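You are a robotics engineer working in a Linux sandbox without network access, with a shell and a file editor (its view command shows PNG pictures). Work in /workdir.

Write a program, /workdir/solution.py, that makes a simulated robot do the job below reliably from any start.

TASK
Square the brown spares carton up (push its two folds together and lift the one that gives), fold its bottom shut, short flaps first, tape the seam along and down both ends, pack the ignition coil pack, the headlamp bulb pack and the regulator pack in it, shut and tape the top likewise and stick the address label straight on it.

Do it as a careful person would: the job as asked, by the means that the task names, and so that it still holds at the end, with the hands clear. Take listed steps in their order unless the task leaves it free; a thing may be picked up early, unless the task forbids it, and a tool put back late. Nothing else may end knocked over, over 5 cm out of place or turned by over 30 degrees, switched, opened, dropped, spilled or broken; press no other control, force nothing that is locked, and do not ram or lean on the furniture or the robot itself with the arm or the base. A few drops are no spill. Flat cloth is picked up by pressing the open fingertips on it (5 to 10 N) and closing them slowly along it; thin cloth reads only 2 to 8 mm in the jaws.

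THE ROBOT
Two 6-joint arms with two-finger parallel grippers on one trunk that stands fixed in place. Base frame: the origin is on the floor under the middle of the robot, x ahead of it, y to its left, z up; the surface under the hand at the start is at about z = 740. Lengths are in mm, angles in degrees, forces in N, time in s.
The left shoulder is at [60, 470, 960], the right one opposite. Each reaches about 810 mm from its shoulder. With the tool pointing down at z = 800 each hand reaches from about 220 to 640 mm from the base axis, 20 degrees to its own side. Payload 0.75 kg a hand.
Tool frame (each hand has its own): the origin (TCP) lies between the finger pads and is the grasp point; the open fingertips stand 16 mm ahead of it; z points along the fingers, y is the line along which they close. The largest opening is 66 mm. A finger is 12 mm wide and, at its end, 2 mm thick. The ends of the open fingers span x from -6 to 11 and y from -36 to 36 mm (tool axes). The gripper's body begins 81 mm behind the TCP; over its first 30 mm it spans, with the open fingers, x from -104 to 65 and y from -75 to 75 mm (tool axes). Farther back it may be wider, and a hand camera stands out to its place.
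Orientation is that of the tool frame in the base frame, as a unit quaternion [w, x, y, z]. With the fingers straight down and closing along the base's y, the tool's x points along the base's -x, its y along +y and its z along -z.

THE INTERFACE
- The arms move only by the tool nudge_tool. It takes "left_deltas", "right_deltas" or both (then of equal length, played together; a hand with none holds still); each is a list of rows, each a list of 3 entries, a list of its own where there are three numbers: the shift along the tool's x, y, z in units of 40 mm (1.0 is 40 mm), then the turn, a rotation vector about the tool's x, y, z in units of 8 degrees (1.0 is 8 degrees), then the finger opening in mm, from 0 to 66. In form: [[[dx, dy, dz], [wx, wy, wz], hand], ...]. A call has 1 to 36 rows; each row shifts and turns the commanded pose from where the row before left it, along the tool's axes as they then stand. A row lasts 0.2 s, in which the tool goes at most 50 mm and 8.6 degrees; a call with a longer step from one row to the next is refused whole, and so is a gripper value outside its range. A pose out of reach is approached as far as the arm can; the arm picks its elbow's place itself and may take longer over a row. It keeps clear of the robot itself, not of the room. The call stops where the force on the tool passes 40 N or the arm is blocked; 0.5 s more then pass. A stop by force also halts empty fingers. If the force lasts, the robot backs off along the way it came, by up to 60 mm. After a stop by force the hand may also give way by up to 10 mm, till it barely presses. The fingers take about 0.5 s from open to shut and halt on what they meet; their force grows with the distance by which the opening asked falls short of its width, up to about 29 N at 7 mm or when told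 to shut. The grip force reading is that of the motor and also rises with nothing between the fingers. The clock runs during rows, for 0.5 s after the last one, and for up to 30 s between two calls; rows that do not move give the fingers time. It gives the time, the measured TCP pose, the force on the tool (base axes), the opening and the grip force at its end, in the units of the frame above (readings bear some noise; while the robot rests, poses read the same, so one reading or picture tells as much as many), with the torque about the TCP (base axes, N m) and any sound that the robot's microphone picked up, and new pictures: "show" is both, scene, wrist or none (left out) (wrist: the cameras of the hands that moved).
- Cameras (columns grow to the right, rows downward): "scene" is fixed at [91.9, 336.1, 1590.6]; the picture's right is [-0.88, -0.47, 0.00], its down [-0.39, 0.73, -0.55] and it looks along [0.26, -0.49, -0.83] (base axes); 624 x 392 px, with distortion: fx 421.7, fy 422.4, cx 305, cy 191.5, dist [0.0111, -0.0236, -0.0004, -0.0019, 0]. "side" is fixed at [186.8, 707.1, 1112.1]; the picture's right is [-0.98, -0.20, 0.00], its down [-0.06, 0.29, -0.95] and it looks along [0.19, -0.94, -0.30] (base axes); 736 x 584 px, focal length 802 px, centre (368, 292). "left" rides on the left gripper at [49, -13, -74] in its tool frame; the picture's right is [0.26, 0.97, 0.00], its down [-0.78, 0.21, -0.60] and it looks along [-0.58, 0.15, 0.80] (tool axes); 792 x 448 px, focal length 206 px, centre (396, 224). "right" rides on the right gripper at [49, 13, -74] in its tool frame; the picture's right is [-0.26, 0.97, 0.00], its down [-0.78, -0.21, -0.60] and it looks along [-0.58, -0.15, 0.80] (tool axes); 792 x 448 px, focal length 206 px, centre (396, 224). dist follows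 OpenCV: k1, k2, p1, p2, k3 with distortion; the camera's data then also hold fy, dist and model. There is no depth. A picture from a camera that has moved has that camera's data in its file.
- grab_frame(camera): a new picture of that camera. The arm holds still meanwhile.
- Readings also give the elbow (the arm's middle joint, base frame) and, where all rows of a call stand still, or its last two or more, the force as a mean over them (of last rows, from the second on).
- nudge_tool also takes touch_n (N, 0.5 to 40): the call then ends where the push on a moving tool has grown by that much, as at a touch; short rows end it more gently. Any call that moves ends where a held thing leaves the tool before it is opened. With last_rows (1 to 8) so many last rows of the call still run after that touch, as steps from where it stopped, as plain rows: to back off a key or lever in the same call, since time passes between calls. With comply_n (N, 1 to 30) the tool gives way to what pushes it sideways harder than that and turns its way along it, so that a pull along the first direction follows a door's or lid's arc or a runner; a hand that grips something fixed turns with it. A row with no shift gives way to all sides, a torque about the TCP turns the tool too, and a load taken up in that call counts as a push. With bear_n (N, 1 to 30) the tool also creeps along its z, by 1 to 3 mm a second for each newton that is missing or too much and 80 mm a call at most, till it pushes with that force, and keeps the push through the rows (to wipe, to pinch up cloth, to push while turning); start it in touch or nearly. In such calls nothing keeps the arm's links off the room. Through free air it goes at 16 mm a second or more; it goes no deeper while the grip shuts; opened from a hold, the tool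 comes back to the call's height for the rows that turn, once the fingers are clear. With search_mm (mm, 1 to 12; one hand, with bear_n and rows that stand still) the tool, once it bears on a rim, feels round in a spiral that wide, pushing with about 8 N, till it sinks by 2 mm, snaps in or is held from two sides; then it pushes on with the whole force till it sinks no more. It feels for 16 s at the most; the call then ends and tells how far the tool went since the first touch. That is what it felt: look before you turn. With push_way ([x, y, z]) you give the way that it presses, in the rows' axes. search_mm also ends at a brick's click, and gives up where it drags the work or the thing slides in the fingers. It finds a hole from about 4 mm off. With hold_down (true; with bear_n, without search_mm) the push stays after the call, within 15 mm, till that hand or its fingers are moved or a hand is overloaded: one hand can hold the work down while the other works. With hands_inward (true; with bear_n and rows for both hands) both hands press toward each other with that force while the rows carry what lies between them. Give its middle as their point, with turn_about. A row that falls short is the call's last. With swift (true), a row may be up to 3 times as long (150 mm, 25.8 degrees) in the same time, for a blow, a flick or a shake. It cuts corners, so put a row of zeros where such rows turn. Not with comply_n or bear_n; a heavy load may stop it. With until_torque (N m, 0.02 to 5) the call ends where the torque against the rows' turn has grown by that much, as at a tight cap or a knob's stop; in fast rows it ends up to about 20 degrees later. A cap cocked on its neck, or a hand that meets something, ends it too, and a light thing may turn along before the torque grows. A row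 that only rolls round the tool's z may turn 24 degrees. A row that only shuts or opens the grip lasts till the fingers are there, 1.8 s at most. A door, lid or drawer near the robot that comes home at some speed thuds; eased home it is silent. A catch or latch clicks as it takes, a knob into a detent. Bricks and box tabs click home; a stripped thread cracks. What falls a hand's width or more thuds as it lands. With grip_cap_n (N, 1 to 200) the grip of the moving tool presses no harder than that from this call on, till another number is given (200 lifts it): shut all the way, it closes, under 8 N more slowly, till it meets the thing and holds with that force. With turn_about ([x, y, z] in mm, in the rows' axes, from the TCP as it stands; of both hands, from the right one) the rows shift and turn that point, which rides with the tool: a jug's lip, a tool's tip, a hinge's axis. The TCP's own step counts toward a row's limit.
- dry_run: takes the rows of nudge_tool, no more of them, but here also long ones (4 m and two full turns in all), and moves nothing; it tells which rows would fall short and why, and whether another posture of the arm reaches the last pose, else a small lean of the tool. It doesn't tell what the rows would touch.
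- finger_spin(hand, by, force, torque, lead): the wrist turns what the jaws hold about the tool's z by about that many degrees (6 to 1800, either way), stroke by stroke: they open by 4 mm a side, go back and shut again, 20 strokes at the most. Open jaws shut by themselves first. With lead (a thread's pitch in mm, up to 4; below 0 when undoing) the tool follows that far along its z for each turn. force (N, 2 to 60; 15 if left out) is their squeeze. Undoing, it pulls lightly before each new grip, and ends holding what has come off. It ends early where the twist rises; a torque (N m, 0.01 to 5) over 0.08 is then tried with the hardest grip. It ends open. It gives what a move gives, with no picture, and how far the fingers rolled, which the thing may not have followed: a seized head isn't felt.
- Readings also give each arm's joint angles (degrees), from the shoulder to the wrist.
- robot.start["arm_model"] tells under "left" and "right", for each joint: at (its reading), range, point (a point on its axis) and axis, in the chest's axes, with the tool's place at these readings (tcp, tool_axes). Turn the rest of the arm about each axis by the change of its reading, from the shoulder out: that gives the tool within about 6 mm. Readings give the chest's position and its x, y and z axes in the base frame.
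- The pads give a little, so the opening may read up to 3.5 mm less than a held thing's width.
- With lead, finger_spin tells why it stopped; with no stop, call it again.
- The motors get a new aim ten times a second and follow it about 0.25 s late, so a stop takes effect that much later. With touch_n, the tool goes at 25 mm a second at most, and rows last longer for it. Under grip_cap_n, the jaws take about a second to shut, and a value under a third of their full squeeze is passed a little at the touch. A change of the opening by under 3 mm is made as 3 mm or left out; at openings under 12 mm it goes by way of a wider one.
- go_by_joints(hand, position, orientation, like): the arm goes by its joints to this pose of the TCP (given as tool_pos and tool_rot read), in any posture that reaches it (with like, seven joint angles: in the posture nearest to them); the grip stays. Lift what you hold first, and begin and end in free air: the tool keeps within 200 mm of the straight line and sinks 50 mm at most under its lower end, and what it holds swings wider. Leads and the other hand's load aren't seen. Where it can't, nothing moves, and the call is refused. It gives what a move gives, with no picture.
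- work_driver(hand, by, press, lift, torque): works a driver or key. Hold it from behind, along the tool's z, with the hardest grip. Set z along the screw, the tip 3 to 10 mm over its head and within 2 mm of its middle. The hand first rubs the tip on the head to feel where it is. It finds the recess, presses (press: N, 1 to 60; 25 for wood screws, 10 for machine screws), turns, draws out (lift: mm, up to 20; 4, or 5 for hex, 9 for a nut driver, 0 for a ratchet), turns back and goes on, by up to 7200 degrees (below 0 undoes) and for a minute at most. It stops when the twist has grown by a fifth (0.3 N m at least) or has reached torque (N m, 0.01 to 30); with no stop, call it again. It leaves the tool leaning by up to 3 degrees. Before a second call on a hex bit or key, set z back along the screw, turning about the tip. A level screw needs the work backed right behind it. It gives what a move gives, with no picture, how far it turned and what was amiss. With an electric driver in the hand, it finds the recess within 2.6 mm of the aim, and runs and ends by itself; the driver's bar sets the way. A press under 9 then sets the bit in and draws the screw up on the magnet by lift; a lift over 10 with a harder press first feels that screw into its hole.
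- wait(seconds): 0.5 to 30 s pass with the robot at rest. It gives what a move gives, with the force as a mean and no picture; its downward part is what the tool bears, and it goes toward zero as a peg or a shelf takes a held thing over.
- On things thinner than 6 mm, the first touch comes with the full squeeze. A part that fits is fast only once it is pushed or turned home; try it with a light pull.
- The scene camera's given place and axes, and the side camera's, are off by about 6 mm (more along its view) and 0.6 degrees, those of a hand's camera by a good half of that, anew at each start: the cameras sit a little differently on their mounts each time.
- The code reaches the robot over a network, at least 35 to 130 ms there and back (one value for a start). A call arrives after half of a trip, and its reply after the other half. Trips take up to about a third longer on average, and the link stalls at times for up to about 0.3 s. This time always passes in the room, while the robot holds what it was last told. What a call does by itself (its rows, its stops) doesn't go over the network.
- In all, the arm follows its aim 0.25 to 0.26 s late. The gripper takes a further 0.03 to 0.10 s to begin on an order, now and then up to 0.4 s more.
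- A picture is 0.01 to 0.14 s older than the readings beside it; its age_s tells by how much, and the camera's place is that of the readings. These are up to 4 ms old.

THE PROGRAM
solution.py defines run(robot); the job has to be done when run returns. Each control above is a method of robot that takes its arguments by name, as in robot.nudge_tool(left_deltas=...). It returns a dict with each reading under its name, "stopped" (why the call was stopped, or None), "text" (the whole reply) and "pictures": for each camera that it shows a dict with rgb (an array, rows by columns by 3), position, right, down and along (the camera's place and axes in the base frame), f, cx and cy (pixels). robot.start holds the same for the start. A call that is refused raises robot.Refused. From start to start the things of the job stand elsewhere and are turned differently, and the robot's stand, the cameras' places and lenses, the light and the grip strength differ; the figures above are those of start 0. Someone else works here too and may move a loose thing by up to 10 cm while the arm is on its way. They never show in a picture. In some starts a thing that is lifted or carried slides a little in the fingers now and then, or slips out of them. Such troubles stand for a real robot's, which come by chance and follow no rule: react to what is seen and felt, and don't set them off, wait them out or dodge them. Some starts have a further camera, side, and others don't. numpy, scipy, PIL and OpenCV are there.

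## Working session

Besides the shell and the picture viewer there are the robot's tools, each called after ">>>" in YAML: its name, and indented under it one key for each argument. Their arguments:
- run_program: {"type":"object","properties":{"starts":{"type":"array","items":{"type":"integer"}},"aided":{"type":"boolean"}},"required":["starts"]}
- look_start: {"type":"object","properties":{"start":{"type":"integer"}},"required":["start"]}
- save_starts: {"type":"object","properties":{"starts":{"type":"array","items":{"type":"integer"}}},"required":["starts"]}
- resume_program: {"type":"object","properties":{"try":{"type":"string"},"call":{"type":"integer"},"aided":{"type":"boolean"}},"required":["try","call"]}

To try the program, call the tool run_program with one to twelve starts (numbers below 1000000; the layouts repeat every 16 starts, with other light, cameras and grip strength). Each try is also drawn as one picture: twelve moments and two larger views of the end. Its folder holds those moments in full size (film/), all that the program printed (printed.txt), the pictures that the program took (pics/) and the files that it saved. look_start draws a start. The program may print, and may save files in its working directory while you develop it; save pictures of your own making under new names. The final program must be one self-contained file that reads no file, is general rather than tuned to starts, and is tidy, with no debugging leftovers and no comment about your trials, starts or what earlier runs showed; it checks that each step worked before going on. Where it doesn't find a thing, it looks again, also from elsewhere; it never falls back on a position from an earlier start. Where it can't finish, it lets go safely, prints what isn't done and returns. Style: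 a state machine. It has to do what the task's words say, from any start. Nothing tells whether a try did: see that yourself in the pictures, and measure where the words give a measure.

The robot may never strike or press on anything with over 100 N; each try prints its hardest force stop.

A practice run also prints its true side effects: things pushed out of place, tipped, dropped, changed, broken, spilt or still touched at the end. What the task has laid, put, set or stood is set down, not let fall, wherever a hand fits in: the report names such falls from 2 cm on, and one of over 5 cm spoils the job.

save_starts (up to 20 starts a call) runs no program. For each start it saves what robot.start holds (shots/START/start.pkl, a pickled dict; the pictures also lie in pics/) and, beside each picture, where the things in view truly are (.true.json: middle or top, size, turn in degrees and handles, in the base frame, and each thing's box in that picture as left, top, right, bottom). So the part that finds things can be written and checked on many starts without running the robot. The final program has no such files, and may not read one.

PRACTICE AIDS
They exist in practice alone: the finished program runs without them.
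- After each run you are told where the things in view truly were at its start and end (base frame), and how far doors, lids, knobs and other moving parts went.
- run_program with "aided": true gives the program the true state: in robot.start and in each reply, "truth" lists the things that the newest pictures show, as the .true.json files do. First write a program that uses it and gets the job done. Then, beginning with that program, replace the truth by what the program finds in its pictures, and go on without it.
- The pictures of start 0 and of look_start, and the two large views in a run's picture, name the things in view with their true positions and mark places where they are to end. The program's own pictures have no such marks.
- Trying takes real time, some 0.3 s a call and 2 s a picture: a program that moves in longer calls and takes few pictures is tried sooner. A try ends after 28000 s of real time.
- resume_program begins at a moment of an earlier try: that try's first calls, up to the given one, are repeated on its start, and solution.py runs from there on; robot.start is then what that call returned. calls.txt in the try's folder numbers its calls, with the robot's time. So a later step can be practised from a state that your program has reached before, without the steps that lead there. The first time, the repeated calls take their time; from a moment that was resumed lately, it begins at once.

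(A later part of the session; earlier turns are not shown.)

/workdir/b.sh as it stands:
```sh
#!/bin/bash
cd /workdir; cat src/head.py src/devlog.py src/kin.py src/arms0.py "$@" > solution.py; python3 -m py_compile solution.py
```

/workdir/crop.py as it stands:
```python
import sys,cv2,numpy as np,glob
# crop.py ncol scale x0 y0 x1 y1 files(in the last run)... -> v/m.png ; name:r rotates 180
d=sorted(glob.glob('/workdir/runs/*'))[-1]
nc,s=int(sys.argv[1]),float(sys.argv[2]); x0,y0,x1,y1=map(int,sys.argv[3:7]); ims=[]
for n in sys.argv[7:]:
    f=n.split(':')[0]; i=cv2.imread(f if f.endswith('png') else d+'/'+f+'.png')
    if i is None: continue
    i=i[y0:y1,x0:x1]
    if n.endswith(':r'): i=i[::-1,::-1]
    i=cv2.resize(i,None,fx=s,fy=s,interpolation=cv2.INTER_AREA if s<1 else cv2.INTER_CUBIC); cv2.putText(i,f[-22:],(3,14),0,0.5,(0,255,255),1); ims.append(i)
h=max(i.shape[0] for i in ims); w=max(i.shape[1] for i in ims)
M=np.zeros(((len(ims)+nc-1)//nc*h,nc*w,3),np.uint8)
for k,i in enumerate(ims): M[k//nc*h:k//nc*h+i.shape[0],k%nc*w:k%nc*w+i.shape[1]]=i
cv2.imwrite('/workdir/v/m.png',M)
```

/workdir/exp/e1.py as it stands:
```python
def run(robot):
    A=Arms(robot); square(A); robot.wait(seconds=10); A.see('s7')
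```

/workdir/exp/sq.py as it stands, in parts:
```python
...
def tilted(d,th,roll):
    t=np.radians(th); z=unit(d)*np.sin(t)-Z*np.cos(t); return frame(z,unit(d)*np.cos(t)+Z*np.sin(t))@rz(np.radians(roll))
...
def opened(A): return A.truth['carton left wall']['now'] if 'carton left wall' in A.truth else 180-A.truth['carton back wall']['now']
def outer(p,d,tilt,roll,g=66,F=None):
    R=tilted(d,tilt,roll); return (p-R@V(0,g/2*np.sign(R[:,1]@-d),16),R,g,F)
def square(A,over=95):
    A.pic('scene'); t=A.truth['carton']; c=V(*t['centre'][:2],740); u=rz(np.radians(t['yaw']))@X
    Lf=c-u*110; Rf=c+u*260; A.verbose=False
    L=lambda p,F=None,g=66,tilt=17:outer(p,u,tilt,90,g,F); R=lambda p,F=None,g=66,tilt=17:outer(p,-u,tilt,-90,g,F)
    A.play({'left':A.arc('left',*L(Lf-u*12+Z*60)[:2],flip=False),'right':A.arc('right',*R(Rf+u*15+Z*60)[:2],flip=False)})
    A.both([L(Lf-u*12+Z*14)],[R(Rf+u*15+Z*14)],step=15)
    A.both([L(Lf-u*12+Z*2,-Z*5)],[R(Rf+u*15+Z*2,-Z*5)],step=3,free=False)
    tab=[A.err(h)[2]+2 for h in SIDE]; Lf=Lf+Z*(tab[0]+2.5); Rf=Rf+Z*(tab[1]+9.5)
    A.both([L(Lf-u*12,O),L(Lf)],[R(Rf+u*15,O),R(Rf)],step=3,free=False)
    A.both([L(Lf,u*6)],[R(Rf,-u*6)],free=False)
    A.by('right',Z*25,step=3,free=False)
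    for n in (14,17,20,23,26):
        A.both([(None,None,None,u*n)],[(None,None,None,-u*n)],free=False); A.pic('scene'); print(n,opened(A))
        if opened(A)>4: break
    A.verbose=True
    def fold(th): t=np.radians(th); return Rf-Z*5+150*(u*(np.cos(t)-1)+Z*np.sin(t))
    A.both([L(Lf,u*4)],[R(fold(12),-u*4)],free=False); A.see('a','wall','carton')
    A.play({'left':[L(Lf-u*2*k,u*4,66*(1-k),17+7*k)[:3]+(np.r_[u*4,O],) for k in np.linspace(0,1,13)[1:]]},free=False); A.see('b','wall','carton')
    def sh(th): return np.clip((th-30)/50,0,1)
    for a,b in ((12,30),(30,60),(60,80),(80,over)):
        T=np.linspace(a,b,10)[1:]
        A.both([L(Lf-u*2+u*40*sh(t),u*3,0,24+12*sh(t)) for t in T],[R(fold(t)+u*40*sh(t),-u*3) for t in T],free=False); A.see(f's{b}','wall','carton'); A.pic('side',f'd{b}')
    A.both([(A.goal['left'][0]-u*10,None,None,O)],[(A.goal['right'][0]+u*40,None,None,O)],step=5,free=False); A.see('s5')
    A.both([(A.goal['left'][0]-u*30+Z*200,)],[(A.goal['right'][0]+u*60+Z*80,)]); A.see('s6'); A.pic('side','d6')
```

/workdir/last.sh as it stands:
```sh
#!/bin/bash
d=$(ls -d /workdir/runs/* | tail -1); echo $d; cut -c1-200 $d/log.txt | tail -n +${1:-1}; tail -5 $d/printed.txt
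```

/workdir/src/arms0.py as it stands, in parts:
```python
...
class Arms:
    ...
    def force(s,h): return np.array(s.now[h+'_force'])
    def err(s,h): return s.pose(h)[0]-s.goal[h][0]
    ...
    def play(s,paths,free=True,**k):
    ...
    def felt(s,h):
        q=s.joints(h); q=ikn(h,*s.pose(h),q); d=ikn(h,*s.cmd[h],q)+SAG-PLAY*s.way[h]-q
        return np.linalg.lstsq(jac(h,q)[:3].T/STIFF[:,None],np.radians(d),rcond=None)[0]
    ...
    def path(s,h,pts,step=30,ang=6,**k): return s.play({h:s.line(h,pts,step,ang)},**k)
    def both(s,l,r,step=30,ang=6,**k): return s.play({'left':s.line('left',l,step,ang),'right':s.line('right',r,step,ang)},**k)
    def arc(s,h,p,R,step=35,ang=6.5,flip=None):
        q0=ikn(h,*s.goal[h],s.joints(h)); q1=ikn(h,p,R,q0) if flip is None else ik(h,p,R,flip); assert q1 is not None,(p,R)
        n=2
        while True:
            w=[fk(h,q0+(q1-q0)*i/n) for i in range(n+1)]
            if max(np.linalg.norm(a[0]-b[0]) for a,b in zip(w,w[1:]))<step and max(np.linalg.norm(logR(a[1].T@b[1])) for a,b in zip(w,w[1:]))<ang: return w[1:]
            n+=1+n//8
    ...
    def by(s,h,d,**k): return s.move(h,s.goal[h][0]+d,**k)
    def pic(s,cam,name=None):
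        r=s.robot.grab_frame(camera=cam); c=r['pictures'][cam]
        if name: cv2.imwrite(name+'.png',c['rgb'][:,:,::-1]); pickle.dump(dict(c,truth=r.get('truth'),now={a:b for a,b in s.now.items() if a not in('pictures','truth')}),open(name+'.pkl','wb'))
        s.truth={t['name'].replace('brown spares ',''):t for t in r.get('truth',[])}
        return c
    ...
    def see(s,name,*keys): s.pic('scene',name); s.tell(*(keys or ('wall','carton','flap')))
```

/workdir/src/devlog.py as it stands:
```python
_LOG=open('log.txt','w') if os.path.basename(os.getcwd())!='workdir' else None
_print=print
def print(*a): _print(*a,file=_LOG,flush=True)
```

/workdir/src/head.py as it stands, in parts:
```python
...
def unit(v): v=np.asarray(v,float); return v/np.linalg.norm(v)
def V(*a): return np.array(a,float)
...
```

>>> run_program:
  starts: [0]
  aided: true

```text
start 0: the program ran to its end; ended at 46 s after 34 calls; force stops 0; side effects: none; picture: runs/019_start0/film.png
truly, at the start (base frame, mm): brown spares carton middle [387.0, -150.0, 742.0], turned -90.0 degrees; ignition coil pack middle [332.0, 198.0, 770.0], turned -90.0 degrees; brown spares carton inside top [342.0, -150.0, 818.0], turned -90.0 degrees; headlamp bulb pack middle [287.0, 90.0, 771.0], turned -90.0 degrees; regulator pack middle [377.0, 90.0, 767.0], turned -90.0 degrees; address label middle [506.0, 120.0, 815.0], turned -90.0 degrees; small goods board middle [332.0, 130.0, 744.0], turned -90.0 degrees; label feeder middle [532.0, 120.0, 777.0], turned -90.0 degrees; brown spares carton left bottom flap middle [302.0, -115.0, 748.0], turned to 0.0 degrees (shut 90.0, open 0.0); brown spares carton front bottom flap middle [298.0, -150.0, 742.0], turned to 0.0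 degrees (shut 90.0, open 0.0); brown spares carton left wall middle [387.0, -115.0, 748.0], turned to 2.0 degrees (shut 90.0, open 0.0); brown spares carton left top flap middle [472.0, -115.0, 748.0], turned to 0.0 degrees (shut 90.0, open 0.0); brown spares carton back bottom flap middle [298.0, -300.0, 751.0], turned to 0.0 degrees (shut 90.0, open 0.0); brown spares carton back wall middle [387.0, -300.0, 751.0], turned to 178.0 degrees (shut 90.0, open 0.0); brown spares carton front top flap middle [476.0, -150.0, 742.0], turned to 0.0 degrees (shut 90.0, open 0.0); brown spares carton back top flap middle [476.0, -300.0, 751.0], turned to 0.0 degrees (shut 90.0, open 0.0)
truly, at the end (base frame, mm): brown spares carton middle [387.0, -164.0, 742.0], turned -90.0 degrees; ignition coil pack middle [332.0, 198.0, 770.0], turned -90.0 degrees; brown spares carton inside top [342.0, -164.0, 818.0], turned -90.0 degrees; headlamp bulb pack middle [287.0, 90.0, 771.0], turned -90.0 degrees; regulator pack middle [377.0, 93.0, 767.0], turned -89.0 degrees; address label middle [506.0, 120.0, 815.0], turned -90.0 degrees; brown spares carton left wall middle [386.0, -129.0, 748.0], turned to 2.0 degrees (shut 90.0, open 0.0); brown spares carton left top flap middle [471.0, -129.0, 748.0], turned to 0.0 degrees (shut 90.0, open 0.0); brown spares carton back wall middle [387.0, -314.0, 751.0], turned to 178.0 degrees (shut 90.0, open 0.0); brown spares carton left bottom flap middle [301.0, -129.0, 748.0], turned to 0.0 degrees (shut 90.0, open 0.0); brown spares carton back top flap middle [476.0, -314.0, 751.0], turned to 0.1 degrees (shut 90.0, open 0.0); brown spares carton back bottom flap middle [298.0, -314.0, 751.0], turned to 0.1 degrees (shut 90.0, open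 0.0); small goods board middle [332.0, 130.0, 744.0], turned -90.0 degrees; label feeder middle [532.0, 120.0, 777.0], turned -90.0 degrees; brown spares carton front top flap middle [475.0, -164.0, 742.0], turned to 0.0 degrees (shut 90.0, open 0.0); brown spares carton front bottom flap middle [298.0, -165.0, 742.0], turned to 0.0 degrees (shut 90.0, open 0.0)
truly, parts that move: brown spares carton left bottom flap turns from 90 (shut) to 0 (open) degrees: 0 at the start, 0 to 0 on the way, 0 at the end; brown spares carton front bottom flap turns from 90 (shut) to 0 (open) degrees: 0 at the start, 0 to 0 on the way, 0 at the end; brown spares carton left wall turns from 90 (shut) to 0 (open) degrees: 2 at the start, 2 to 11.3 on the way, 2 at the end; brown spares carton left top flap turns from 90 (shut) to 0 (open) degrees: 0 at the start, 0 to 0 on the way, 0 at the end; brown spares carton back bottom flap turns from 90 (shut) to 0 (open) degrees: 0 at the start, 0 to 0.1 on the way, 0.1 at the end; brown spares carton back wall turns from 90 (shut) to 0 (open) degrees: 178 at the start, 168.7 to 178 on the way, 178 at the end; brown spares carton front top flap turns from 90 (shut) to 0 (open) degrees: 0 at the start, 0 to 0 on the way, 0 at the end; brown spares carton back top flap turns from 90 (shut) to 0 (open) degrees: 0 at the start, 0 to 0.1 on the way, 0.1 at the end
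```

```bash
cd /workdir && ./last.sh 1; python3 crop.py 3 0.9 150 50 650 450 d30 d60 d80 d95 d6
```

```text
/workdir/runs/019_start0
14 2.0
17 11.3
17.1 l [389.1 -68.5 767.5] err [ 2.1 -1.6  0.6] [-0.4 -0.4  0.2] F [-0.5  1.6 -0.7] est [-1.2 -2.6  0.8] g 66.0 0.0 
17.1 r [ 386.3 -380.2  799.7] err [-0.7 -0.4 -2.1] [ 0.1  0.4 -0.1] F [-2.3 -4.1 -3.1] est [-0.2  3.4  2.1] g 66.0 0.1 
   TRUTH back wall:174; carton:[387.0, -149.0, 747.0] yaw -91.0 tilt 2 [742.0, 752.0]; left wall:6
20.2 l [389.7 -37.9 760.8] err [ 2.7 -6.4  4.2] [-1.5 -0.8  0.3] F [  8.8 -11.6  -2.5] est [-2.5  1.8  0.9] g 0.0 20.0 
   TRUTH back wall:178; carton:[388.0, -149.0, 742.0] yaw -91.0 tilt 0 [740.0, 743.0]; left wall:2
22.6 l [387.9 -36.  760.2] err [ 0.9 -4.5  3.6] [-1.2 -0.3  0.3] F [ 4.  -4.7 -0.9] est [-1.2  0.8 -0.4] g 0.0 20.1 
22.6 r [ 387.7 -360.2  843.7] err [ 0.7  2.8 -1.9] [0.2 0.1 0.7] F [-0.4 -1.3 -7.1] est [-0.7  0.4  3. ] g 66.0 0.0 
   TRUTH back wall:178; carton:[388.0, -149.0, 742.0] yaw -91.0 tilt 0 [740.0, 743.0]; left wall:2
25.2 l [390.2 -58.5 761.3] err [ 3.2 -4.8  5.7] [-1.3 -0.4  0.3] F [-3.   4.3  4.1] est [-1.  -0.1 -2.2] g 0.0 20.0 
25.2 r [ 387.  -330.   898.7] err [ 0.   2.1 -1.8] [0.  0.1 0.7] F [ 0.6 -1.5 -6.7] est [-0.3  1.4  2.8] g 66.0 0.1 
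   TRUTH back wall:178; carton:[390.0, -168.0, 742.0] yaw -91.0 tilt 0 [740.0, 743.0]; left wall:2
27.8 l [390.3 -73.3 759.6] err [ 3.3 -4.7  4.7] [-0.8 -0.5  0.3] F [-7.  10.4  6.5] est [-1.  -0.7 -0.6] g 0.0 19.9 
27.8 r [ 385.8 -298.   915.8] err [-1.2  1.2 -2.5] [ 0.  -0.1  0.6] F [-4.3 -3.8 -1.8] est [-1.5  0.9  4.3] g 66.0 0.0 
   TRUTH back wall:178; carton:[389.0, -174.0, 742.0] yaw -91.0 tilt 0 [740.0, 743.0]; left wall:2
30.3 l [389.8 -73.5 759. ] err [ 2.8 -4.9  4.1] [-1.  -0.4  0.4] F [ 5.7 -7.7  0.2] est [-1.2  0.3 -0.5] g 0.0 20.3 
30.3 r [ 386.5 -258.   917.5] err [-0.5  2.  -2.5] [ 0.  -0.1  0.6] F [-7.1 -5.2  0. ] est [-1.4  0.6  4.2] g 66.0 0.0 
   TRUTH back wall:178; carton:[389.0, -174.0, 742.0] yaw -91.0 tilt 0 [740.0, 743.0]; left wall:2
32.7 l [386.6 -65.1 759.1] err [-0.4 -6.5  4.2] [-0.8 -0.1  0.1] F [  6.7 -11.6  -2.2] est [-0.2  2.9 -0.7] g 0.0 20.3 
32.7 r [ 387.3 -301.4  916.6] err [ 0.3 -1.4 -3.4] [-0.1  0.1  0.4] F [ 9.4  3.5 -2. ] est [-1.5 -0.8  4. ] g 66.0 0.0 
   TRUTH back B:0; back T:0; back wall:178; carton:[387.0, -166.0, 742.0] yaw -90.0 tilt 0 [740.0, 743.0]; front B:0; front T:0; left B:0; left T:0; left wall:2
34.7 l [389.  -24.9 949.6] err [ 2.   3.7 -5.3] [0.3 0.3 0.3] F [ 0.8 -1.3 -5.1] est [-1.2  0.9  1.6] g 0.0 19.3 
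34.7 r [ 387.5 -362.7  997.8] err [ 0.5 -2.7 -2.2] [-0.4 -0.2  0.5] F [ 1.1  0.8 -5. ] est [-1.   0.9  2.7] g 66.0 0.0 
   TRUTH back B:0; back T:0; back wall:178; carton:[387.0, -164.0, 742.0] yaw -90.0 tilt 0 [740.0, 743.0]; front B:0; front T:0; left B:0; left T:0; left wall:2
   TRUTH back B:0; back T:0; back wall:178; carton:[387.0, -164.0, 742.0] yaw -90.0 tilt 0 [740.0, 743.0]; front B:0; front T:0; left B:0; left T:0; left wall:2
```

View /workdir/v/m.png

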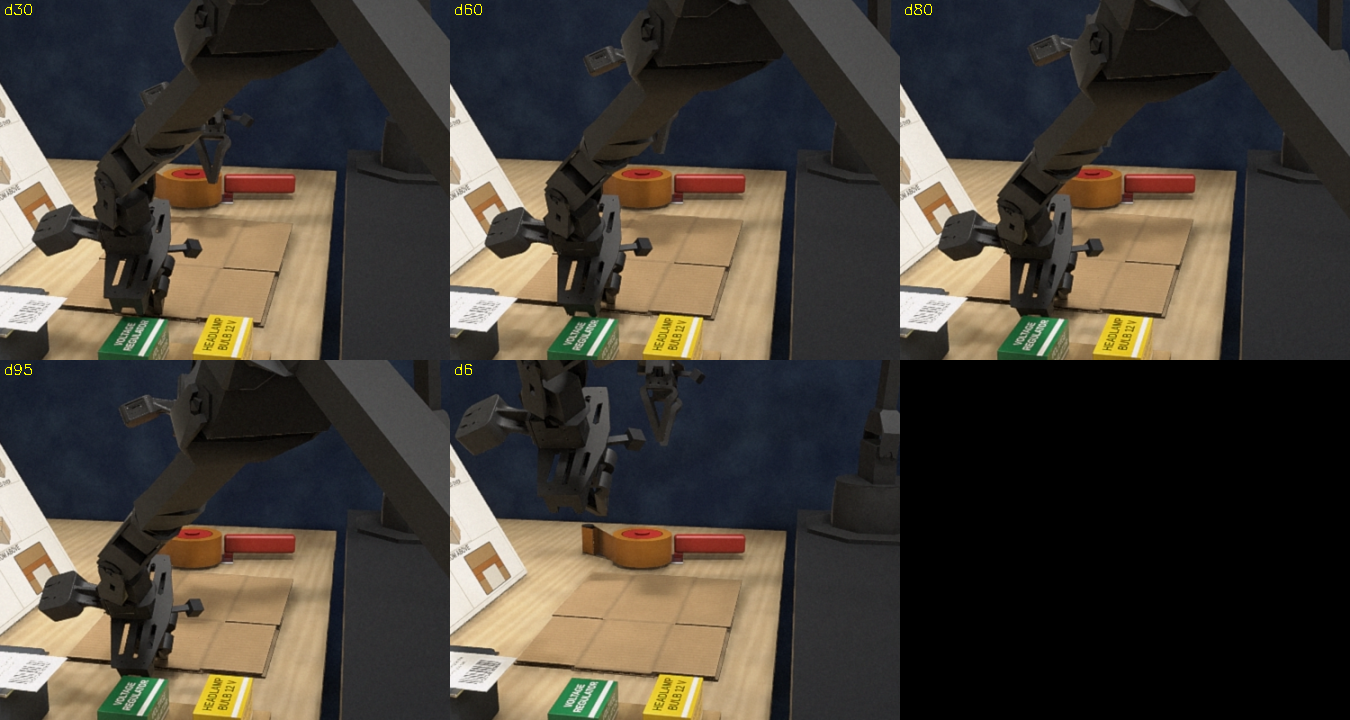

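```bash
cd /workdir && python3 - <<'E'
s=open('/workdir/exp/sq.py').read()
s=s.replace("L=lambda p,F=None,g=66,tilt=17:","L=lambda p,F=None,g=0,tilt=25:")
s=s.replace("A.play({'left':A.arc('left',*L(Lf-u*12+Z*60)[:2],flip=False)","A.play({'left':[w+(0,) for w in A.arc('left',*L(Lf-u*12+Z*60)[:2],flip=False)]")
s=s.replace("Lf=Lf+Z*(tab[0]+2.5)","Lf=Lf+Z*(tab[0]+1)")
a=s.index("    A.both([L(Lf,u*4)]")
s=s[:a]+'''    def sh(th): return np.clip((th-25)/55,0,1)
    for a,b,f in ((11,20,12),(20,30,9),(30,45,8),(45,60,7),(60,80,6),(80,over,6)):
        T=np.linspace(a,b,10)[1:]
        def F(t): d=fold(t)-Lf; return unit(d)*f
        A.both([L(Lf+u*100*sh(t),F(t)*[1,1,0]-Z,0,25+18*sh(t)) for t in T],[R(fold(t)+u*100*sh(t),-F(t)) for t in T],free=False); A.see(f's{b}','wall','carton'); A.pic('side',f'd{b}')
    A.both([(None,None,None,O)],[(A.goal['right'][0]+u*30,None,None,O)],step=5,free=False); A.see('s5','wall','carton')
    A.by('right',u*30+Z*60,step=10); A.see('s6','wall','carton'); A.pic('side','d6')
'''
open('/workdir/exp/sq.py','w').write(s)
E
./b.sh exp/sq.py exp/e1.py
```

```text
(no output)
```

>>> run_program:
  starts: [0]
  aided: true

```text
start 0: the program ran to its end; ended at 48 s after 38 calls; force stops 0; side effects: pk carton is still touched; picture: runs/020_start0/film.png
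truly, at the start (base frame, mm): brown spares carton middle [387.0, -150.0, 742.0], turned -90.0 degrees; ignition coil pack middle [332.0, 198.0, 770.0], turned -90.0 degrees; brown spares carton inside top [342.0, -150.0, 818.0], turned -90.0 degrees; headlamp bulb pack middle [287.0, 90.0, 771.0], turned -90.0 degrees; regulator pack middle [377.0, 90.0, 767.0], turned -90.0 degrees; address label middle [506.0, 120.0, 815.0], turned -90.0 degrees; small goods board middle [332.0, 130.0, 744.0], turned -90.0 degrees; label feeder middle [532.0, 120.0, 777.0], turned -90.0 degrees; brown spares carton left bottom flap middle [302.0, -115.0, 748.0], turned to 0.0 degrees (shut 90.0, open 0.0); brown spares carton front bottom flap middle [298.0, -150.0, 742.0], turned to 0.0 degrees (shut 90.0, open 0.0); brown spares carton left wall middle [387.0, -115.0, 748.0], turned to 2.0 degrees (shut 90.0, open 0.0); brown spares carton left top flap middle [472.0, -115.0, 748.0], turned to 0.0 degrees (shut 90.0, open 0.0); brown spares carton back bottom flap middle [298.0, -300.0, 751.0], turned to 0.0 degrees (shut 90.0, open 0.0); brown spares carton back wall middle [387.0, -300.0, 751.0], turned to 178.0 degrees (shut 90.0, open 0.0); brown spares carton front top flap middle [476.0, -150.0, 742.0], turned to 0.0 degrees (shut 90.0, open 0.0); brown spares carton back top flap middle [476.0, -300.0, 751.0], turned to 0.0 degrees (shut 90.0, open 0.0)
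truly, at the end (base frame, mm): brown spares carton middle [390.0, -249.0, 742.0], turned -91.0 degrees; ignition coil pack middle [332.0, 198.0, 770.0], turned -90.0 degrees; brown spares carton inside top [345.0, -248.0, 818.0], turned -91.0 degrees; headlamp bulb pack middle [287.0, 90.0, 771.0], turned -90.0 degrees; regulator pack middle [371.0, 86.0, 767.0], turned -87.0 degrees; address label middle [506.0, 120.0, 815.0], turned -90.0 degrees; brown spares carton left wall middle [390.0, -199.0, 789.0], turned to 35.5 degrees (shut 90.0, open 0.0); brown spares carton left top flap middle [475.0, -200.0, 789.0], turned to 0.0 degrees (shut 90.0, open 0.0); brown spares carton left bottom flap middle [305.0, -198.0, 789.0], turned to 0.0 degrees (shut 90.0, open 0.0); brown spares carton back wall middle [388.0, -371.0, 833.0], turned to 144.5 degrees (shut 90.0, open 0.0); brown spares carton front top flap middle [478.0, -250.0, 742.0], turned to 0.1 degrees (shut 90.0, open 0.0); brown spares carton front bottom flap middle [301.0, -248.0, 742.0], turned to 0.0 degrees (shut 90.0, open 0.0); brown spares carton back bottom flap middle [299.0, -370.0, 833.0], turned to 0.0 degrees (shut 90.0, open 0.0); brown spares carton back top flap middle [477.0, -372.0, 833.0], turned to 0.0 degrees (shut 90.0, open 0.0); brown spares carton right bottom flap middle [303.0, -420.0, 786.0], turned to -0.0 degrees (shut 90.0, open 0.0); small goods board middle [332.0, 130.0, 744.0], turned -90.0 degrees
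truly, parts that move: brown spares carton left bottom flap turns from 90 (shut) to 0 (open) degrees: 0 at the start, 0 to 0 on the way, 0 at the end; brown spares carton front bottom flap turns from 90 (shut) to 0 (open) degrees: 0 at the start, 0 to 0.1 on the way, 0 at the end; brown spares carton left wall turns from 90 (shut) to 0 (open) degrees: 2 at the start, 2 to 94 on the way, 35.5 at the end; brown spares carton left top flap turns from 90 (shut) to 0 (open) degrees: 0 at the start, 0 to 0 on the way, 0 at the end; brown spares carton back bottom flap turns from 90 (shut) to 0 (open) degrees: 0 at the start, 0 to 0 on the way, 0 at the end; brown spares carton back wall turns from 90 (shut) to 0 (open) degrees: 178 at the start, 86 to 178 on the way, 144.5 at the end; brown spares carton front top flap turns from 90 (shut) to 0 (open) degrees: 0 at the start, 0 to 0.2 on the way, 0.1 at the end; brown spares carton back top flap turns from 90 (shut) to 0 (open) degrees: 0 at the start, 0 to 0 on the way, 0 at the end
```

```bash
cd /workdir && ./last.sh 1; python3 crop.py 3 0.8 150 50 650 450 d30 d45 d60 d80 d95 d6
```

```text
/workdir/runs/020_start0
14 2.0
17 2.2
20 11.7
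19.5 l [390.7 -34.5 753.9] err [ 3.7 -1.3 -0.6] [-0.5 -0.9  0.6] F [ 5.2  0.4 -5. ] est [-4.1 -6.4  3.9] g 0.0 21.0 
19.5 r [ 388.1 -376.2  820.5] err [ 1.1 -2.1 -1.5] [ 0.5  0.7 -0.5] F [ -0.5 -11.6  -5.6] est [ 1.3 12.6 -4.9] g 66.0 0.2 
   TRUTH back wall:168; carton:[389.0, -149.0, 748.0] yaw -91.0 tilt 3 [740.0, 755.0]; left wall:12
22.5 l [395.1 -39.6 753.4] err [ 8.1  2.3 -0.9] [-0.1 -0.8  0.5] F [-10.2  21.2   6.3] est [-3.  -7.6  1.6] g 0.0 21.5 
22.5 r [ 387.9 -376.6  843.2] err [ 0.9 -4.5 -2.5] [-0.2  0.3 -0.3] F [-1.5 -7.5 -4.1] est [ 0.  11.  -0.6] g 66.0 0.2 
   TRUTH back wall:166; carton:[392.0, -155.0, 753.0] yaw -91.0 tilt 6 [740.0, 766.0]; left wall:14
25.1 l [395.6 -70.8 762.4] err [ 8.6 -2.8  8.8] [-0.9 -1.1  0.9] F [-7.2 16.3 11.4] est [-1.6 -7.8 -3.2] g 0.0 21.4 
25.1 r [ 388.2 -376.8  875.9] err [ 1.2 -1.3 -0.9] [ 0.2  0.3 -0.2] F [ 0.3 -4.9 -4.2] est [ 0.3  7.9 -3.7] g 66.0 0.0 
   TRUTH back wall:133; carton:[392.0, -188.0, 747.0] yaw -91.0 tilt 3 [740.0, 754.0]; left wall:47
27.7 l [389.4 -94.8 751.8] err [ 2.4 -0.7 -1.1] [ 0.1 -0.5  0.2] F [-10.7  18.5   5.6] est [-1.7 -4.3  2. ] g 0.0 21.7 
27.7 r [ 388.5 -371.1  899.1] err [ 1.5  0.7 -1.5] [ 0.5 -0.1  0.5] F [ 0.2 -5.  -3.1] est [-1.1  4.8 -2. ] g 66.0 0.1 
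   TRUTH back wall:121; carton:[389.0, -213.0, 742.0] yaw -90.0 tilt 0 [740.0, 745.0]; left wall:59; right wall:59
30.2 l [ 393.3 -127.4  750.3] err [ 6.3  1.7 -1.4] [ 0.  -0.4  0.6] F [-9.6 19.1  5.5] est [-1.9 -4.2  1.1] g 0.0 21.3 
30.2 r [ 388.7 -358.4  917.5] err [ 1.7  0.8 -0.9] [ 0.1 -0.1  0.5] F [ 0.3 -4.1 -2.6] est [-0.6  4.3 -2.2] g 66.0 0.0 
   TRUTH back wall:101; carton:[392.0, -247.0, 743.0] yaw -91.0 tilt 1 [740.0, 746.0]; left wall:79; right wall:79
32.8 l [ 391.1 -128.4  750.2] err [ 4.1  0.7 -1.5] [ 0.2 -0.2  0.3] F [ 1.9  1.4 -0.6] est [-0.9 -4.9  0.9] g 0.0 21.7 
32.8 r [ 388.6 -321.1  921.1] err [ 1.6 -1.1  1. ] [ 0.  -0.1  0.2] F [-9.7 -8.   7.6] est [ 0.5  5.9 -5.8] g 66.0 0.0 
   TRUTH back wall:86; carton:[390.0, -249.0, 743.0] yaw -91.0 tilt 1 [740.0, 747.0]; left wall:94; right wall:94
34.7 l [ 390.3 -128.4  750.4] err [ 3.3  0.7 -1.3] [ 0.3 -0.3  0.1] F [ 1.  -0.5 -0.1] est [-0.6 -0.8  1.7] g 0.0 20.7 
34.7 r [ 387.9 -352.5  918.7] err [ 0.9 -2.5 -1.4] [-0.3  0.1  0.2] F [ 7.2  1.7 -2. ] est [-0.   1.4  1. ] g 66.0 0.0 
   TRUTH back wall:99; carton:[390.0, -249.0, 743.0] yaw -91.0 tilt 0 [740.0, 745.0]; left wall:81; right wall:81
36.8 r [ 386.5 -382.1  979. ] err [-0.5 -2.1 -1.1] [-0.2 -0.3  0.2] F [ 0.2  1.8 -5.4] est [-0.9  0.6  1.6] g 66.0 0.0 
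   TRUTH back wall:144; carton:[390.0, -249.0, 742.0] yaw -91.0 tilt 0 [740.0, 743.0]; left wall:36; right wall:36
   TRUTH back B:0; back T:0; back wall:144; carton:[390.0, -249.0, 742.0] yaw -91.0 tilt 0 [740.0, 743.0]; front B:0; front T:0; left B:0; left T:0; left wall:36; right B:-0
```

View /workdir/v/m.png

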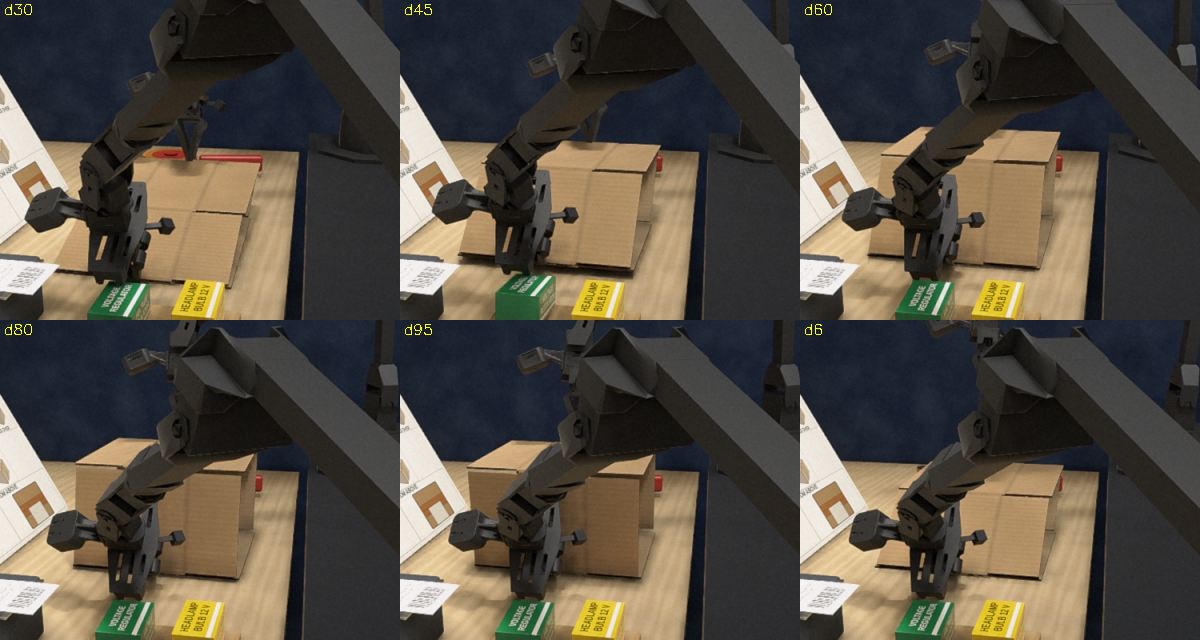

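```bash
cd /workdir
cut -c1-110 runs/020_start0/calls.txt | tail -14
```

```text
25 27.8 s grab_frame
26 30.2 s nudge_tool
27 30.3 s grab_frame
28 30.4 s grab_frame
29 32.8 s nudge_tool
30 32.9 s grab_frame
31 32.9 s grab_frame
32 34.7 s nudge_tool
33 34.8 s grab_frame
34 36.8 s nudge_tool
35 36.9 s grab_frame
36 37.0 s grab_frame
37 47.6 s wait
38 47.6 s grab_frame
```

```bash
cd /workdir && cat > exp/e1.py <<'E'
def run(robot):
    A=Arms(robot); u=-Y; A.verbose=False
    R=lambda p,F=None,g=66,tilt=17:outer(p,-u,tilt,-90,g,F)
    hinge=V(388,-360,745)
    def fold(th,r=150): t=np.radians(th); return hinge+r*(u*np.cos(t)+Z*np.sin(t))
    def ang(tag): A.pic('scene',tag); print(tag,opened(A),A.truth['carton']['centre'],A.truth['carton']['tilt'],A.felt('right'),A.force('right'))
    def F(t): return unit(hinge-u*(60 if t<110 else 100)-fold(t))*7
    A.both([(None,None,None,O)],[R(fold(94),F(94))],free=False); ang('held')
    A.by('left',-u*10,free=False); A.path('left',[(A.goal['left'][0]-u*20+Z*150,),(V(380,200,1000),tilted(u,10,90))]); ang('alone')
    for top in (94,110,125,140):
        cur=94
        A.path('right',[R(fold(t),F(t)) for t in np.linspace(cur,top,10)],free=False); ang(f'at{top}'); A.pic('side',f'd{top}')
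        if top==94: robot.wait(seconds=20); ang('waited')
        for t in np.arange(top-10,75,-10):
            A.path('right',[R(fold(t+5),F(t)*.4),R(fold(t),F(t)*.4)],free=False); ang(f'back{t}')
        if top==140: break
        A.path('right',[R(fold(t),F(t)) for t in np.linspace(t,94,5)],free=False)
    A.path('right',[(A.goal['right'][0]+u*20+Z*10,None,None,O),(A.goal['right'][0]+u*40+Z*80,)],step=5); ang('free'); robot.wait(seconds=10); ang('free2')
E
./b.sh exp/sq.py exp/e1.py
```

```text
(no output)
```

>>> resume_program:
  try: "020_start0"
  call: 29
  aided: true

```text
start 0: the program ran to its end; ended at 108 s after 54 calls; force stops 0; side effects: none; picture: runs/021_start0/film.png
truly, at the start (base frame, mm): brown spares carton middle [387.0, -150.0, 742.0], turned -90.0 degrees; ignition coil pack middle [332.0, 198.0, 770.0], turned -90.0 degrees; brown spares carton inside top [342.0, -150.0, 818.0], turned -90.0 degrees; headlamp bulb pack middle [287.0, 90.0, 771.0], turned -90.0 degrees; regulator pack middle [377.0, 90.0, 767.0], turned -90.0 degrees; address label middle [506.0, 120.0, 815.0], turned -90.0 degrees; small goods board middle [332.0, 130.0, 744.0], turned -90.0 degrees; label feeder middle [532.0, 120.0, 777.0], turned -90.0 degrees; brown spares carton left bottom flap middle [302.0, -115.0, 748.0], turned to 0.0 degrees (shut 90.0, open 0.0); brown spares carton front bottom flap middle [298.0, -150.0, 742.0], turned to 0.0 degrees (shut 90.0, open 0.0); brown spares carton left wall middle [387.0, -115.0, 748.0], turned to 2.0 degrees (shut 90.0, open 0.0); brown spares carton left top flap middle [472.0, -115.0, 748.0], turned to 0.0 degrees (shut 90.0, open 0.0); brown spares carton back bottom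 flap middle [298.0, -300.0, 751.0], turned to 0.0 degrees (shut 90.0, open 0.0); brown spares carton back wall middle [387.0, -300.0, 751.0], turned to 178.0 degrees (shut 90.0, open 0.0); brown spares carton front top flap middle [476.0, -150.0, 742.0], turned to 0.0 degrees (shut 90.0, open 0.0); brown spares carton back top flap middle [476.0, -300.0, 751.0], turned to 0.0 degrees (shut 90.0, open 0.0)
truly, at the end (base frame, mm): brown spares carton middle [391.0, -190.0, 742.0], turned -91.0 degrees; ignition coil pack middle [332.0, 198.0, 770.0], turned -90.0 degrees; brown spares carton inside top [346.0, -189.0, 818.0], turned -91.0 degrees; headlamp bulb pack middle [287.0, 90.0, 771.0], turned -90.0 degrees; regulator pack middle [371.0, 86.0, 767.0], turned -87.0 degrees; address label middle [506.0, 120.0, 815.0], turned -90.0 degrees; brown spares carton back wall middle [389.0, -316.0, 826.0], turned to 147.4 degrees (shut 90.0, open 0.0); brown spares carton back top flap middle [477.0, -317.0, 826.0], turned to 0.0 degrees (shut 90.0, open 0.0); brown spares carton back bottom flap middle [300.0, -314.0, 826.0], turned to 0.0 degrees (shut 90.0, open 0.0); brown spares carton right wall middle [388.0, -364.0, 783.0], turned to 32.6 degrees (shut 90.0, open 0.0); brown spares carton right top flap middle [473.0, -365.0, 782.0], turned to -0.0 degrees (shut 90.0, open 0.0); brown spares carton right bottom flap middle [303.0, -362.0, 782.0], turned to -0.0 degrees (shut 90.0, open 0.0); red tape gun middle [417.0, -550.0, 769.0], turned 10.0 degrees; small goods board middle [332.0, 130.0, 744.0], turned -90.0 degrees; label feeder middle [532.0, 120.0, 777.0], turned -90.0 degrees; brown spares carton left wall middle [392.0, -142.0, 786.0], turned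 to 32.6 degrees (shut 90.0, open 0.0)
truly, parts that move: brown spares carton left bottom flap turns from 90 (shut) to 0 (open) degrees: 0 at the start, 0 to 0 on the way, 0 at the end; brown spares carton front bottom flap turns from 90 (shut) to 0 (open) degrees: 0 at the start, 0 to 0.1 on the way, 0.1 at the end; brown spares carton left wall turns from 90 (shut) to 0 (open) degrees: 2 at the start, 2 to 94 on the way, 32.6 at the end; brown spares carton left top flap turns from 90 (shut) to 0 (open) degrees: 0 at the start, 0 to 0 on the way, 0 at the end; brown spares carton back bottom flap turns from 90 (shut) to 0 (open) degrees: 0 at the start, 0 to 0 on the way, 0 at the end; brown spares carton back wall turns from 90 (shut) to 0 (open) degrees: 178 at the start, 86 to 178 on the way, 147.4 at the end; brown spares carton front top flap turns from 90 (shut) to 0 (open) degrees: 0 at the start, 0 to 0.2 on the way, 0.2 at the end; brown spares carton back top flap turns from 90 (shut) to 0 (open) degrees: 0 at the start, 0 to 0 on the way, 0 at the end
```

```bash
cd /workdir && ./last.sh 1; python3 crop.py 4 0.7 150 50 650 450 d94 d110 d125 d140
```

```text
/workdir/runs/021_start0
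resumed /workdir/runs/020_start0/states.pkl
held 93.7 [390.0, -249.0, 743.0] 1 [ 0.   2.  -7.2] [-1.8  1.1 15.4]
alone 93.0 [390.0, -249.0, 742.0] 0 [-0.2  2.  -7.2] [ 0.   1.1 14.5]
at94 92.9 [390.0, -249.0, 742.0] 0 [ 0.2  2.5 -7.5] [-4.6 -1.  15.2]
waited 92.6 [391.0, -249.0, 742.0] 0 [ 0.2  2.5 -7.5] [-4.6 -1.  15.2]
back84 81.6 [391.0, -248.0, 742.0] 0 [-0.1  2.2 -3.2] [8.9 1.1 2.8]
at110 43.3 [390.0, -209.0, 742.0] 0 [-2.1  1.7  4.3] [-6.3 -4.5 -0.1]
back100 43.3 [390.0, -209.0, 742.0] 0 [-0.9  0.1  3.5] [ 8.6  4.  -2.1]
back90 43.3 [390.0, -209.0, 742.0] 0 [-0.7  0.9  3.2] [ 8.5  3.3 -1.4]
back80 43.3 [390.0, -209.0, 742.0] 0 [-1.2 -0.5  4.3] [ 9.1  2.8 -2.4]
at125 43.3 [390.0, -209.0, 742.0] 0 [-1.4 -0.3  2.4] [-6.5 -5.   0.1]
back115 43.3 [390.0, -209.0, 742.0] 0 [-0.5  0.8  3.5] [ 9.   5.3 -3.2]
back105 43.3 [390.0, -209.0, 742.0] 0 [-1.2  0.2  3.8] [ 8.7  4.6 -1.6]
back95 43.3 [390.0, -209.0, 742.0] 0 [-0.6  0.9  3.7] [ 8.5  3.  -1.5]
back85 43.3 [390.0, -209.0, 742.0] 0 [0.1 1.  2.2] [ 8.4  2.9 -1.4]
at140 32.7 [391.0, -190.0, 742.0] 0 [-2.4 -0.5  4.8] [-6.4 -5.6  1.8]
back130 32.6 [391.0, -190.0, 742.0] 0 [-1.8  1.1  6.3] [ 7.5  4.5 -3.8]
back120 32.6 [391.0, -190.0, 742.0] 0 [-1.6 -0.3  6.5] [ 8.2  5.1 -2.8]
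back110 32.6 [391.0, -190.0, 742.0] 0 [-1.3 -0.8  4.3] [ 8.6  4.4 -1.6]
back100 32.6 [391.0, -190.0, 742.0] 0 [-0.8 -0.8  2.7] [ 8.5  3.8 -2.1]
back90 32.6 [391.0, -190.0, 742.0] 0 [-0.9 -0.3  2.7] [ 9.5  4.4 -2.2]
back80 32.6 [391.0, -190.0, 742.0] 0 [-0.6  0.   2. ] [ 9.   2.  -2.7]
free 32.6 [391.0, -190.0, 742.0] 0 [-0.   0.4  0.3] [ 1.7  0.5 -5.6]
free2 32.6 [391.0, -190.0, 742.0] 0 [-0.   0.4  0.3] [ 1.7  0.5 -5.6]
```

View /workdir/v/m.png

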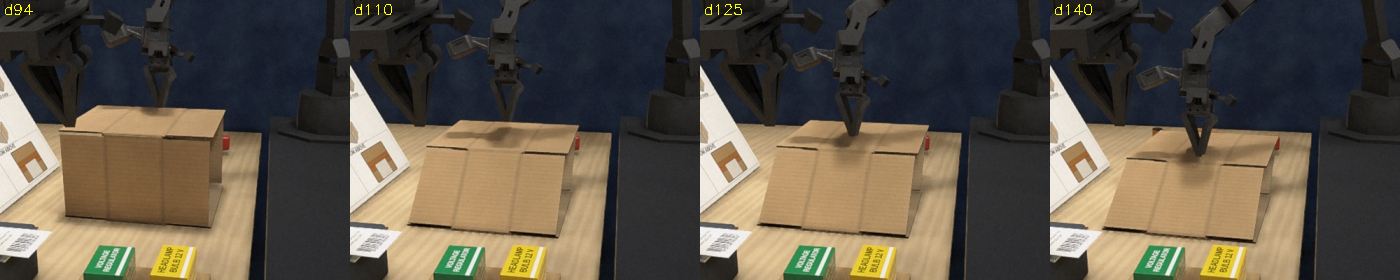

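```bash
cd /workdir && cat > exp/e1.py <<'E'
def run(robot):
    A=Arms(robot); u=-Y; A.verbose=False
    R=lambda p,F=None,g=66,tilt=17:outer(p,-u,tilt,-90,g,F)
    hinge=V(388,-360,745)
    def fold(th,r=150): t=np.radians(th); return hinge+r*(u*np.cos(t)+Z*np.sin(t))
    def ang(tag): A.pic('scene',tag); print(tag,opened(A),A.truth['carton']['centre'],A.truth['carton']['tilt'],A.felt('right'),A.force('right'),A.err('right'))
    def F(t): return unit(hinge-u*(50+(t-94)*1.8)-fold(t))*9
    A.both([(None,None,None,O)],[R(fold(94),F(94))],free=False)
    A.by('left',-u*10,free=False); A.path('left',[(A.goal['left'][0]-u*20+Z*150,),(V(380,200,1000),tilted(u,10,90))]); ang('alone')
    for top in (104,114,124,134):
        A.path('right',[R(fold(t),F(t)) for t in np.linspace(top-10,top,6)],free=False); ang(f'at{top}')
    A.pic('side','d1')
    for top in (124,114,104,94,84):
        A.path('right',[R(fold(t),F(t)*.4) for t in np.linspace(top+10,top,6)],free=False); ang(f'back{top}')
    A.path('right',[(A.goal['right'][0]+u*20+Z*10,None,None,O),(A.goal['right'][0]+u*40+Z*80,)],step=5); ang('free'); robot.wait(seconds=10); ang('free2'); A.pic('side','d2')
E
./b.sh exp/sq.py exp/e1.py
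```

```text
(no output)
```

>>> resume_program:
  try: "020_start0"
  call: 29
  aided: true

```text
start 0: the program ran to its end; ended at 71 s after 28 calls; force stops 0; side effects: none; picture: runs/022_start0/film.png
truly, at the start (base frame, mm): brown spares carton middle [387.0, -150.0, 742.0], turned -90.0 degrees; ignition coil pack middle [332.0, 198.0, 770.0], turned -90.0 degrees; brown spares carton inside top [342.0, -150.0, 818.0], turned -90.0 degrees; headlamp bulb pack middle [287.0, 90.0, 771.0], turned -90.0 degrees; regulator pack middle [377.0, 90.0, 767.0], turned -90.0 degrees; address label middle [506.0, 120.0, 815.0], turned -90.0 degrees; small goods board middle [332.0, 130.0, 744.0], turned -90.0 degrees; label feeder middle [532.0, 120.0, 777.0], turned -90.0 degrees; brown spares carton left bottom flap middle [302.0, -115.0, 748.0], turned to 0.0 degrees (shut 90.0, open 0.0); brown spares carton front bottom flap middle [298.0, -150.0, 742.0], turned to 0.0 degrees (shut 90.0, open 0.0); brown spares carton left wall middle [387.0, -115.0, 748.0], turned to 2.0 degrees (shut 90.0, open 0.0); brown spares carton left top flap middle [472.0, -115.0, 748.0], turned to 0.0 degrees (shut 90.0, open 0.0); brown spares carton back bottom flap middle [298.0, -300.0, 751.0], turned to 0.0 degrees (shut 90.0, open 0.0); brown spares carton back wall middle [387.0, -300.0, 751.0], turned to 178.0 degrees (shut 90.0, open 0.0); brown spares carton front top flap middle [476.0, -150.0, 742.0], turned to 0.0 degrees (shut 90.0, open 0.0); brown spares carton back top flap middle [476.0, -300.0, 751.0], turned to 0.0 degrees (shut 90.0, open 0.0)
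truly, at the end (base frame, mm): brown spares carton middle [390.0, -240.0, 742.0], turned -90.0 degrees; ignition coil pack middle [332.0, 198.0, 770.0], turned -90.0 degrees; headlamp bulb pack middle [287.0, 90.0, 771.0], turned -90.0 degrees; regulator pack middle [371.0, 86.0, 767.0], turned -87.0 degrees; address label middle [506.0, 120.0, 815.0], turned -90.0 degrees; brown spares carton back wall middle [390.0, -258.0, 894.0], turned to 97.1 degrees (shut 90.0, open 0.0); brown spares carton back top flap middle [479.0, -258.0, 894.0], turned to 0.0 degrees (shut 90.0, open 0.0); brown spares carton right wall middle [390.0, -361.0, 818.0], turned to 82.9 degrees (shut 90.0, open 0.0); brown spares carton back bottom flap middle [302.0, -258.0, 894.0], turned to 0.0 degrees (shut 90.0, open 0.0); brown spares carton right top flap middle [475.0, -361.0, 818.0], turned to -0.0 degrees (shut 90.0, open 0.0); brown spares carton right bottom flap middle [305.0, -361.0, 818.0], turned to -0.0 degrees (shut 90.0, open 0.0); small goods board middle [332.0, 130.0, 744.0], turned -90.0 degrees; red tape gun middle [417.0, -550.0, 769.0], turned 10.0 degrees; label feeder middle [532.0, 120.0, 777.0], turned -90.0 degrees; brown spares carton left wall middle [391.0, -137.0, 818.0], turned to 82.9 degrees (shut 90.0, open 0.0); brown spares carton front top flap middle [479.0, -240.0, 742.0], turned to 0.2 degrees (shut 90.0, open 0.0)
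truly, parts that move: brown spares carton left bottom flap turns from 90 (shut) to 0 (open) degrees: 0 at the start, 0 to 0 on the way, 0 at the end; brown spares carton front bottom flap turns from 90 (shut) to 0 (open) degrees: 0 at the start, 0 to 0.1 on the way, 0.1 at the end; brown spares carton left wall turns from 90 (shut) to 0 (open) degrees: 2 at the start, 2 to 135 on the way, 82.9 at the end; brown spares carton left top flap turns from 90 (shut) to 0 (open) degrees: 0 at the start, 0 to 0 on the way, 0 at the end; brown spares carton back bottom flap turns from 90 (shut) to 0 (open) degrees: 0 at the start, 0 to 0 on the way, 0 at the end; brown spares carton back wall turns from 90 (shut) to 0 (open) degrees: 178 at the start, 45 to 178 on the way, 97.1 at the end; brown spares carton front top flap turns from 90 (shut) to 0 (open) degrees: 0 at the start, 0 to 0.2 on the way, 0.2 at the end; brown spares carton back top flap turns from 90 (shut) to 0 (open) degrees: 0 at the start, 0 to 0 on the way, 0 at the end
```

```bash
cd /workdir && ./last.sh 1
```

```text
/workdir/runs/022_start0
resumed /workdir/runs/021_start0/states.pkl
alone 95.2 [390.0, -249.0, 742.0] 0 [-0.9 -1.2 -6.8] [-4.1 -2.8  6.7] [0.6 6.7 1.2]
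at104 102.0 [392.0, -237.0, 742.0] 0 [-0.4 -1.6 -7. ] [-7.2 -3.9  4.2] [ 2.3 10.1  2.8]
at114 112.9 [392.0, -237.0, 742.0] 0 [-1.1 -3.6 -8. ] [-6.4 -4.3  4.2] [ 2.3 11.6  3.9]
at124 124.2 [392.0, -237.0, 742.0] 0 [-0.5 -3.7 -6.4] [-6.5 -3.8  5.1] [ 2.4 13.5  2.9]
at134 135.0 [391.0, -239.0, 742.0] 0 [-0.5 -3.1 -5.3] [-6.2 -5.4  4.7] [ 1.9 12.4  1.6]
back124 124.1 [391.0, -240.0, 742.0] 0 [ 0.7 -2.1 -3.2] [ 8.1  5.7 -3.2] [1.4 9.9 2.9]
back114 114.4 [391.0, -240.0, 742.0] 0 [-1.7 -4.2 -0.2] [ 8.4  4.9 -1.4] [ 2.9 11.1  2.2]
back104 104.1 [391.0, -240.0, 742.0] 0 [-0.8 -4.6 -1.5] [ 8.7  4.4 -1.1] [ 2.  12.   2.7]
back94 94.1 [391.0, -240.0, 742.0] 0 [-1.3 -5.2 -0.6] [ 8.8  4.2 -1.3] [ 1.8 12.6  2.5]
back84 84.2 [390.0, -240.0, 742.0] 0 [-0.8 -5.1 -2.4] [ 8.2  3.9 -1.6] [ 1.4 12.7  3.6]
free 82.9 [390.0, -240.0, 742.0] 0 [-1.2 -2.8 -1.5] [ 1.3  0.8 -5.4] [ 4.1 10.4  6. ]
free2 82.9 [390.0, -240.0, 742.0] 0 [-1.2 -2.8 -1.5] [ 1.3  0.8 -5.4] [ 4.1 10.4  6. ]
```

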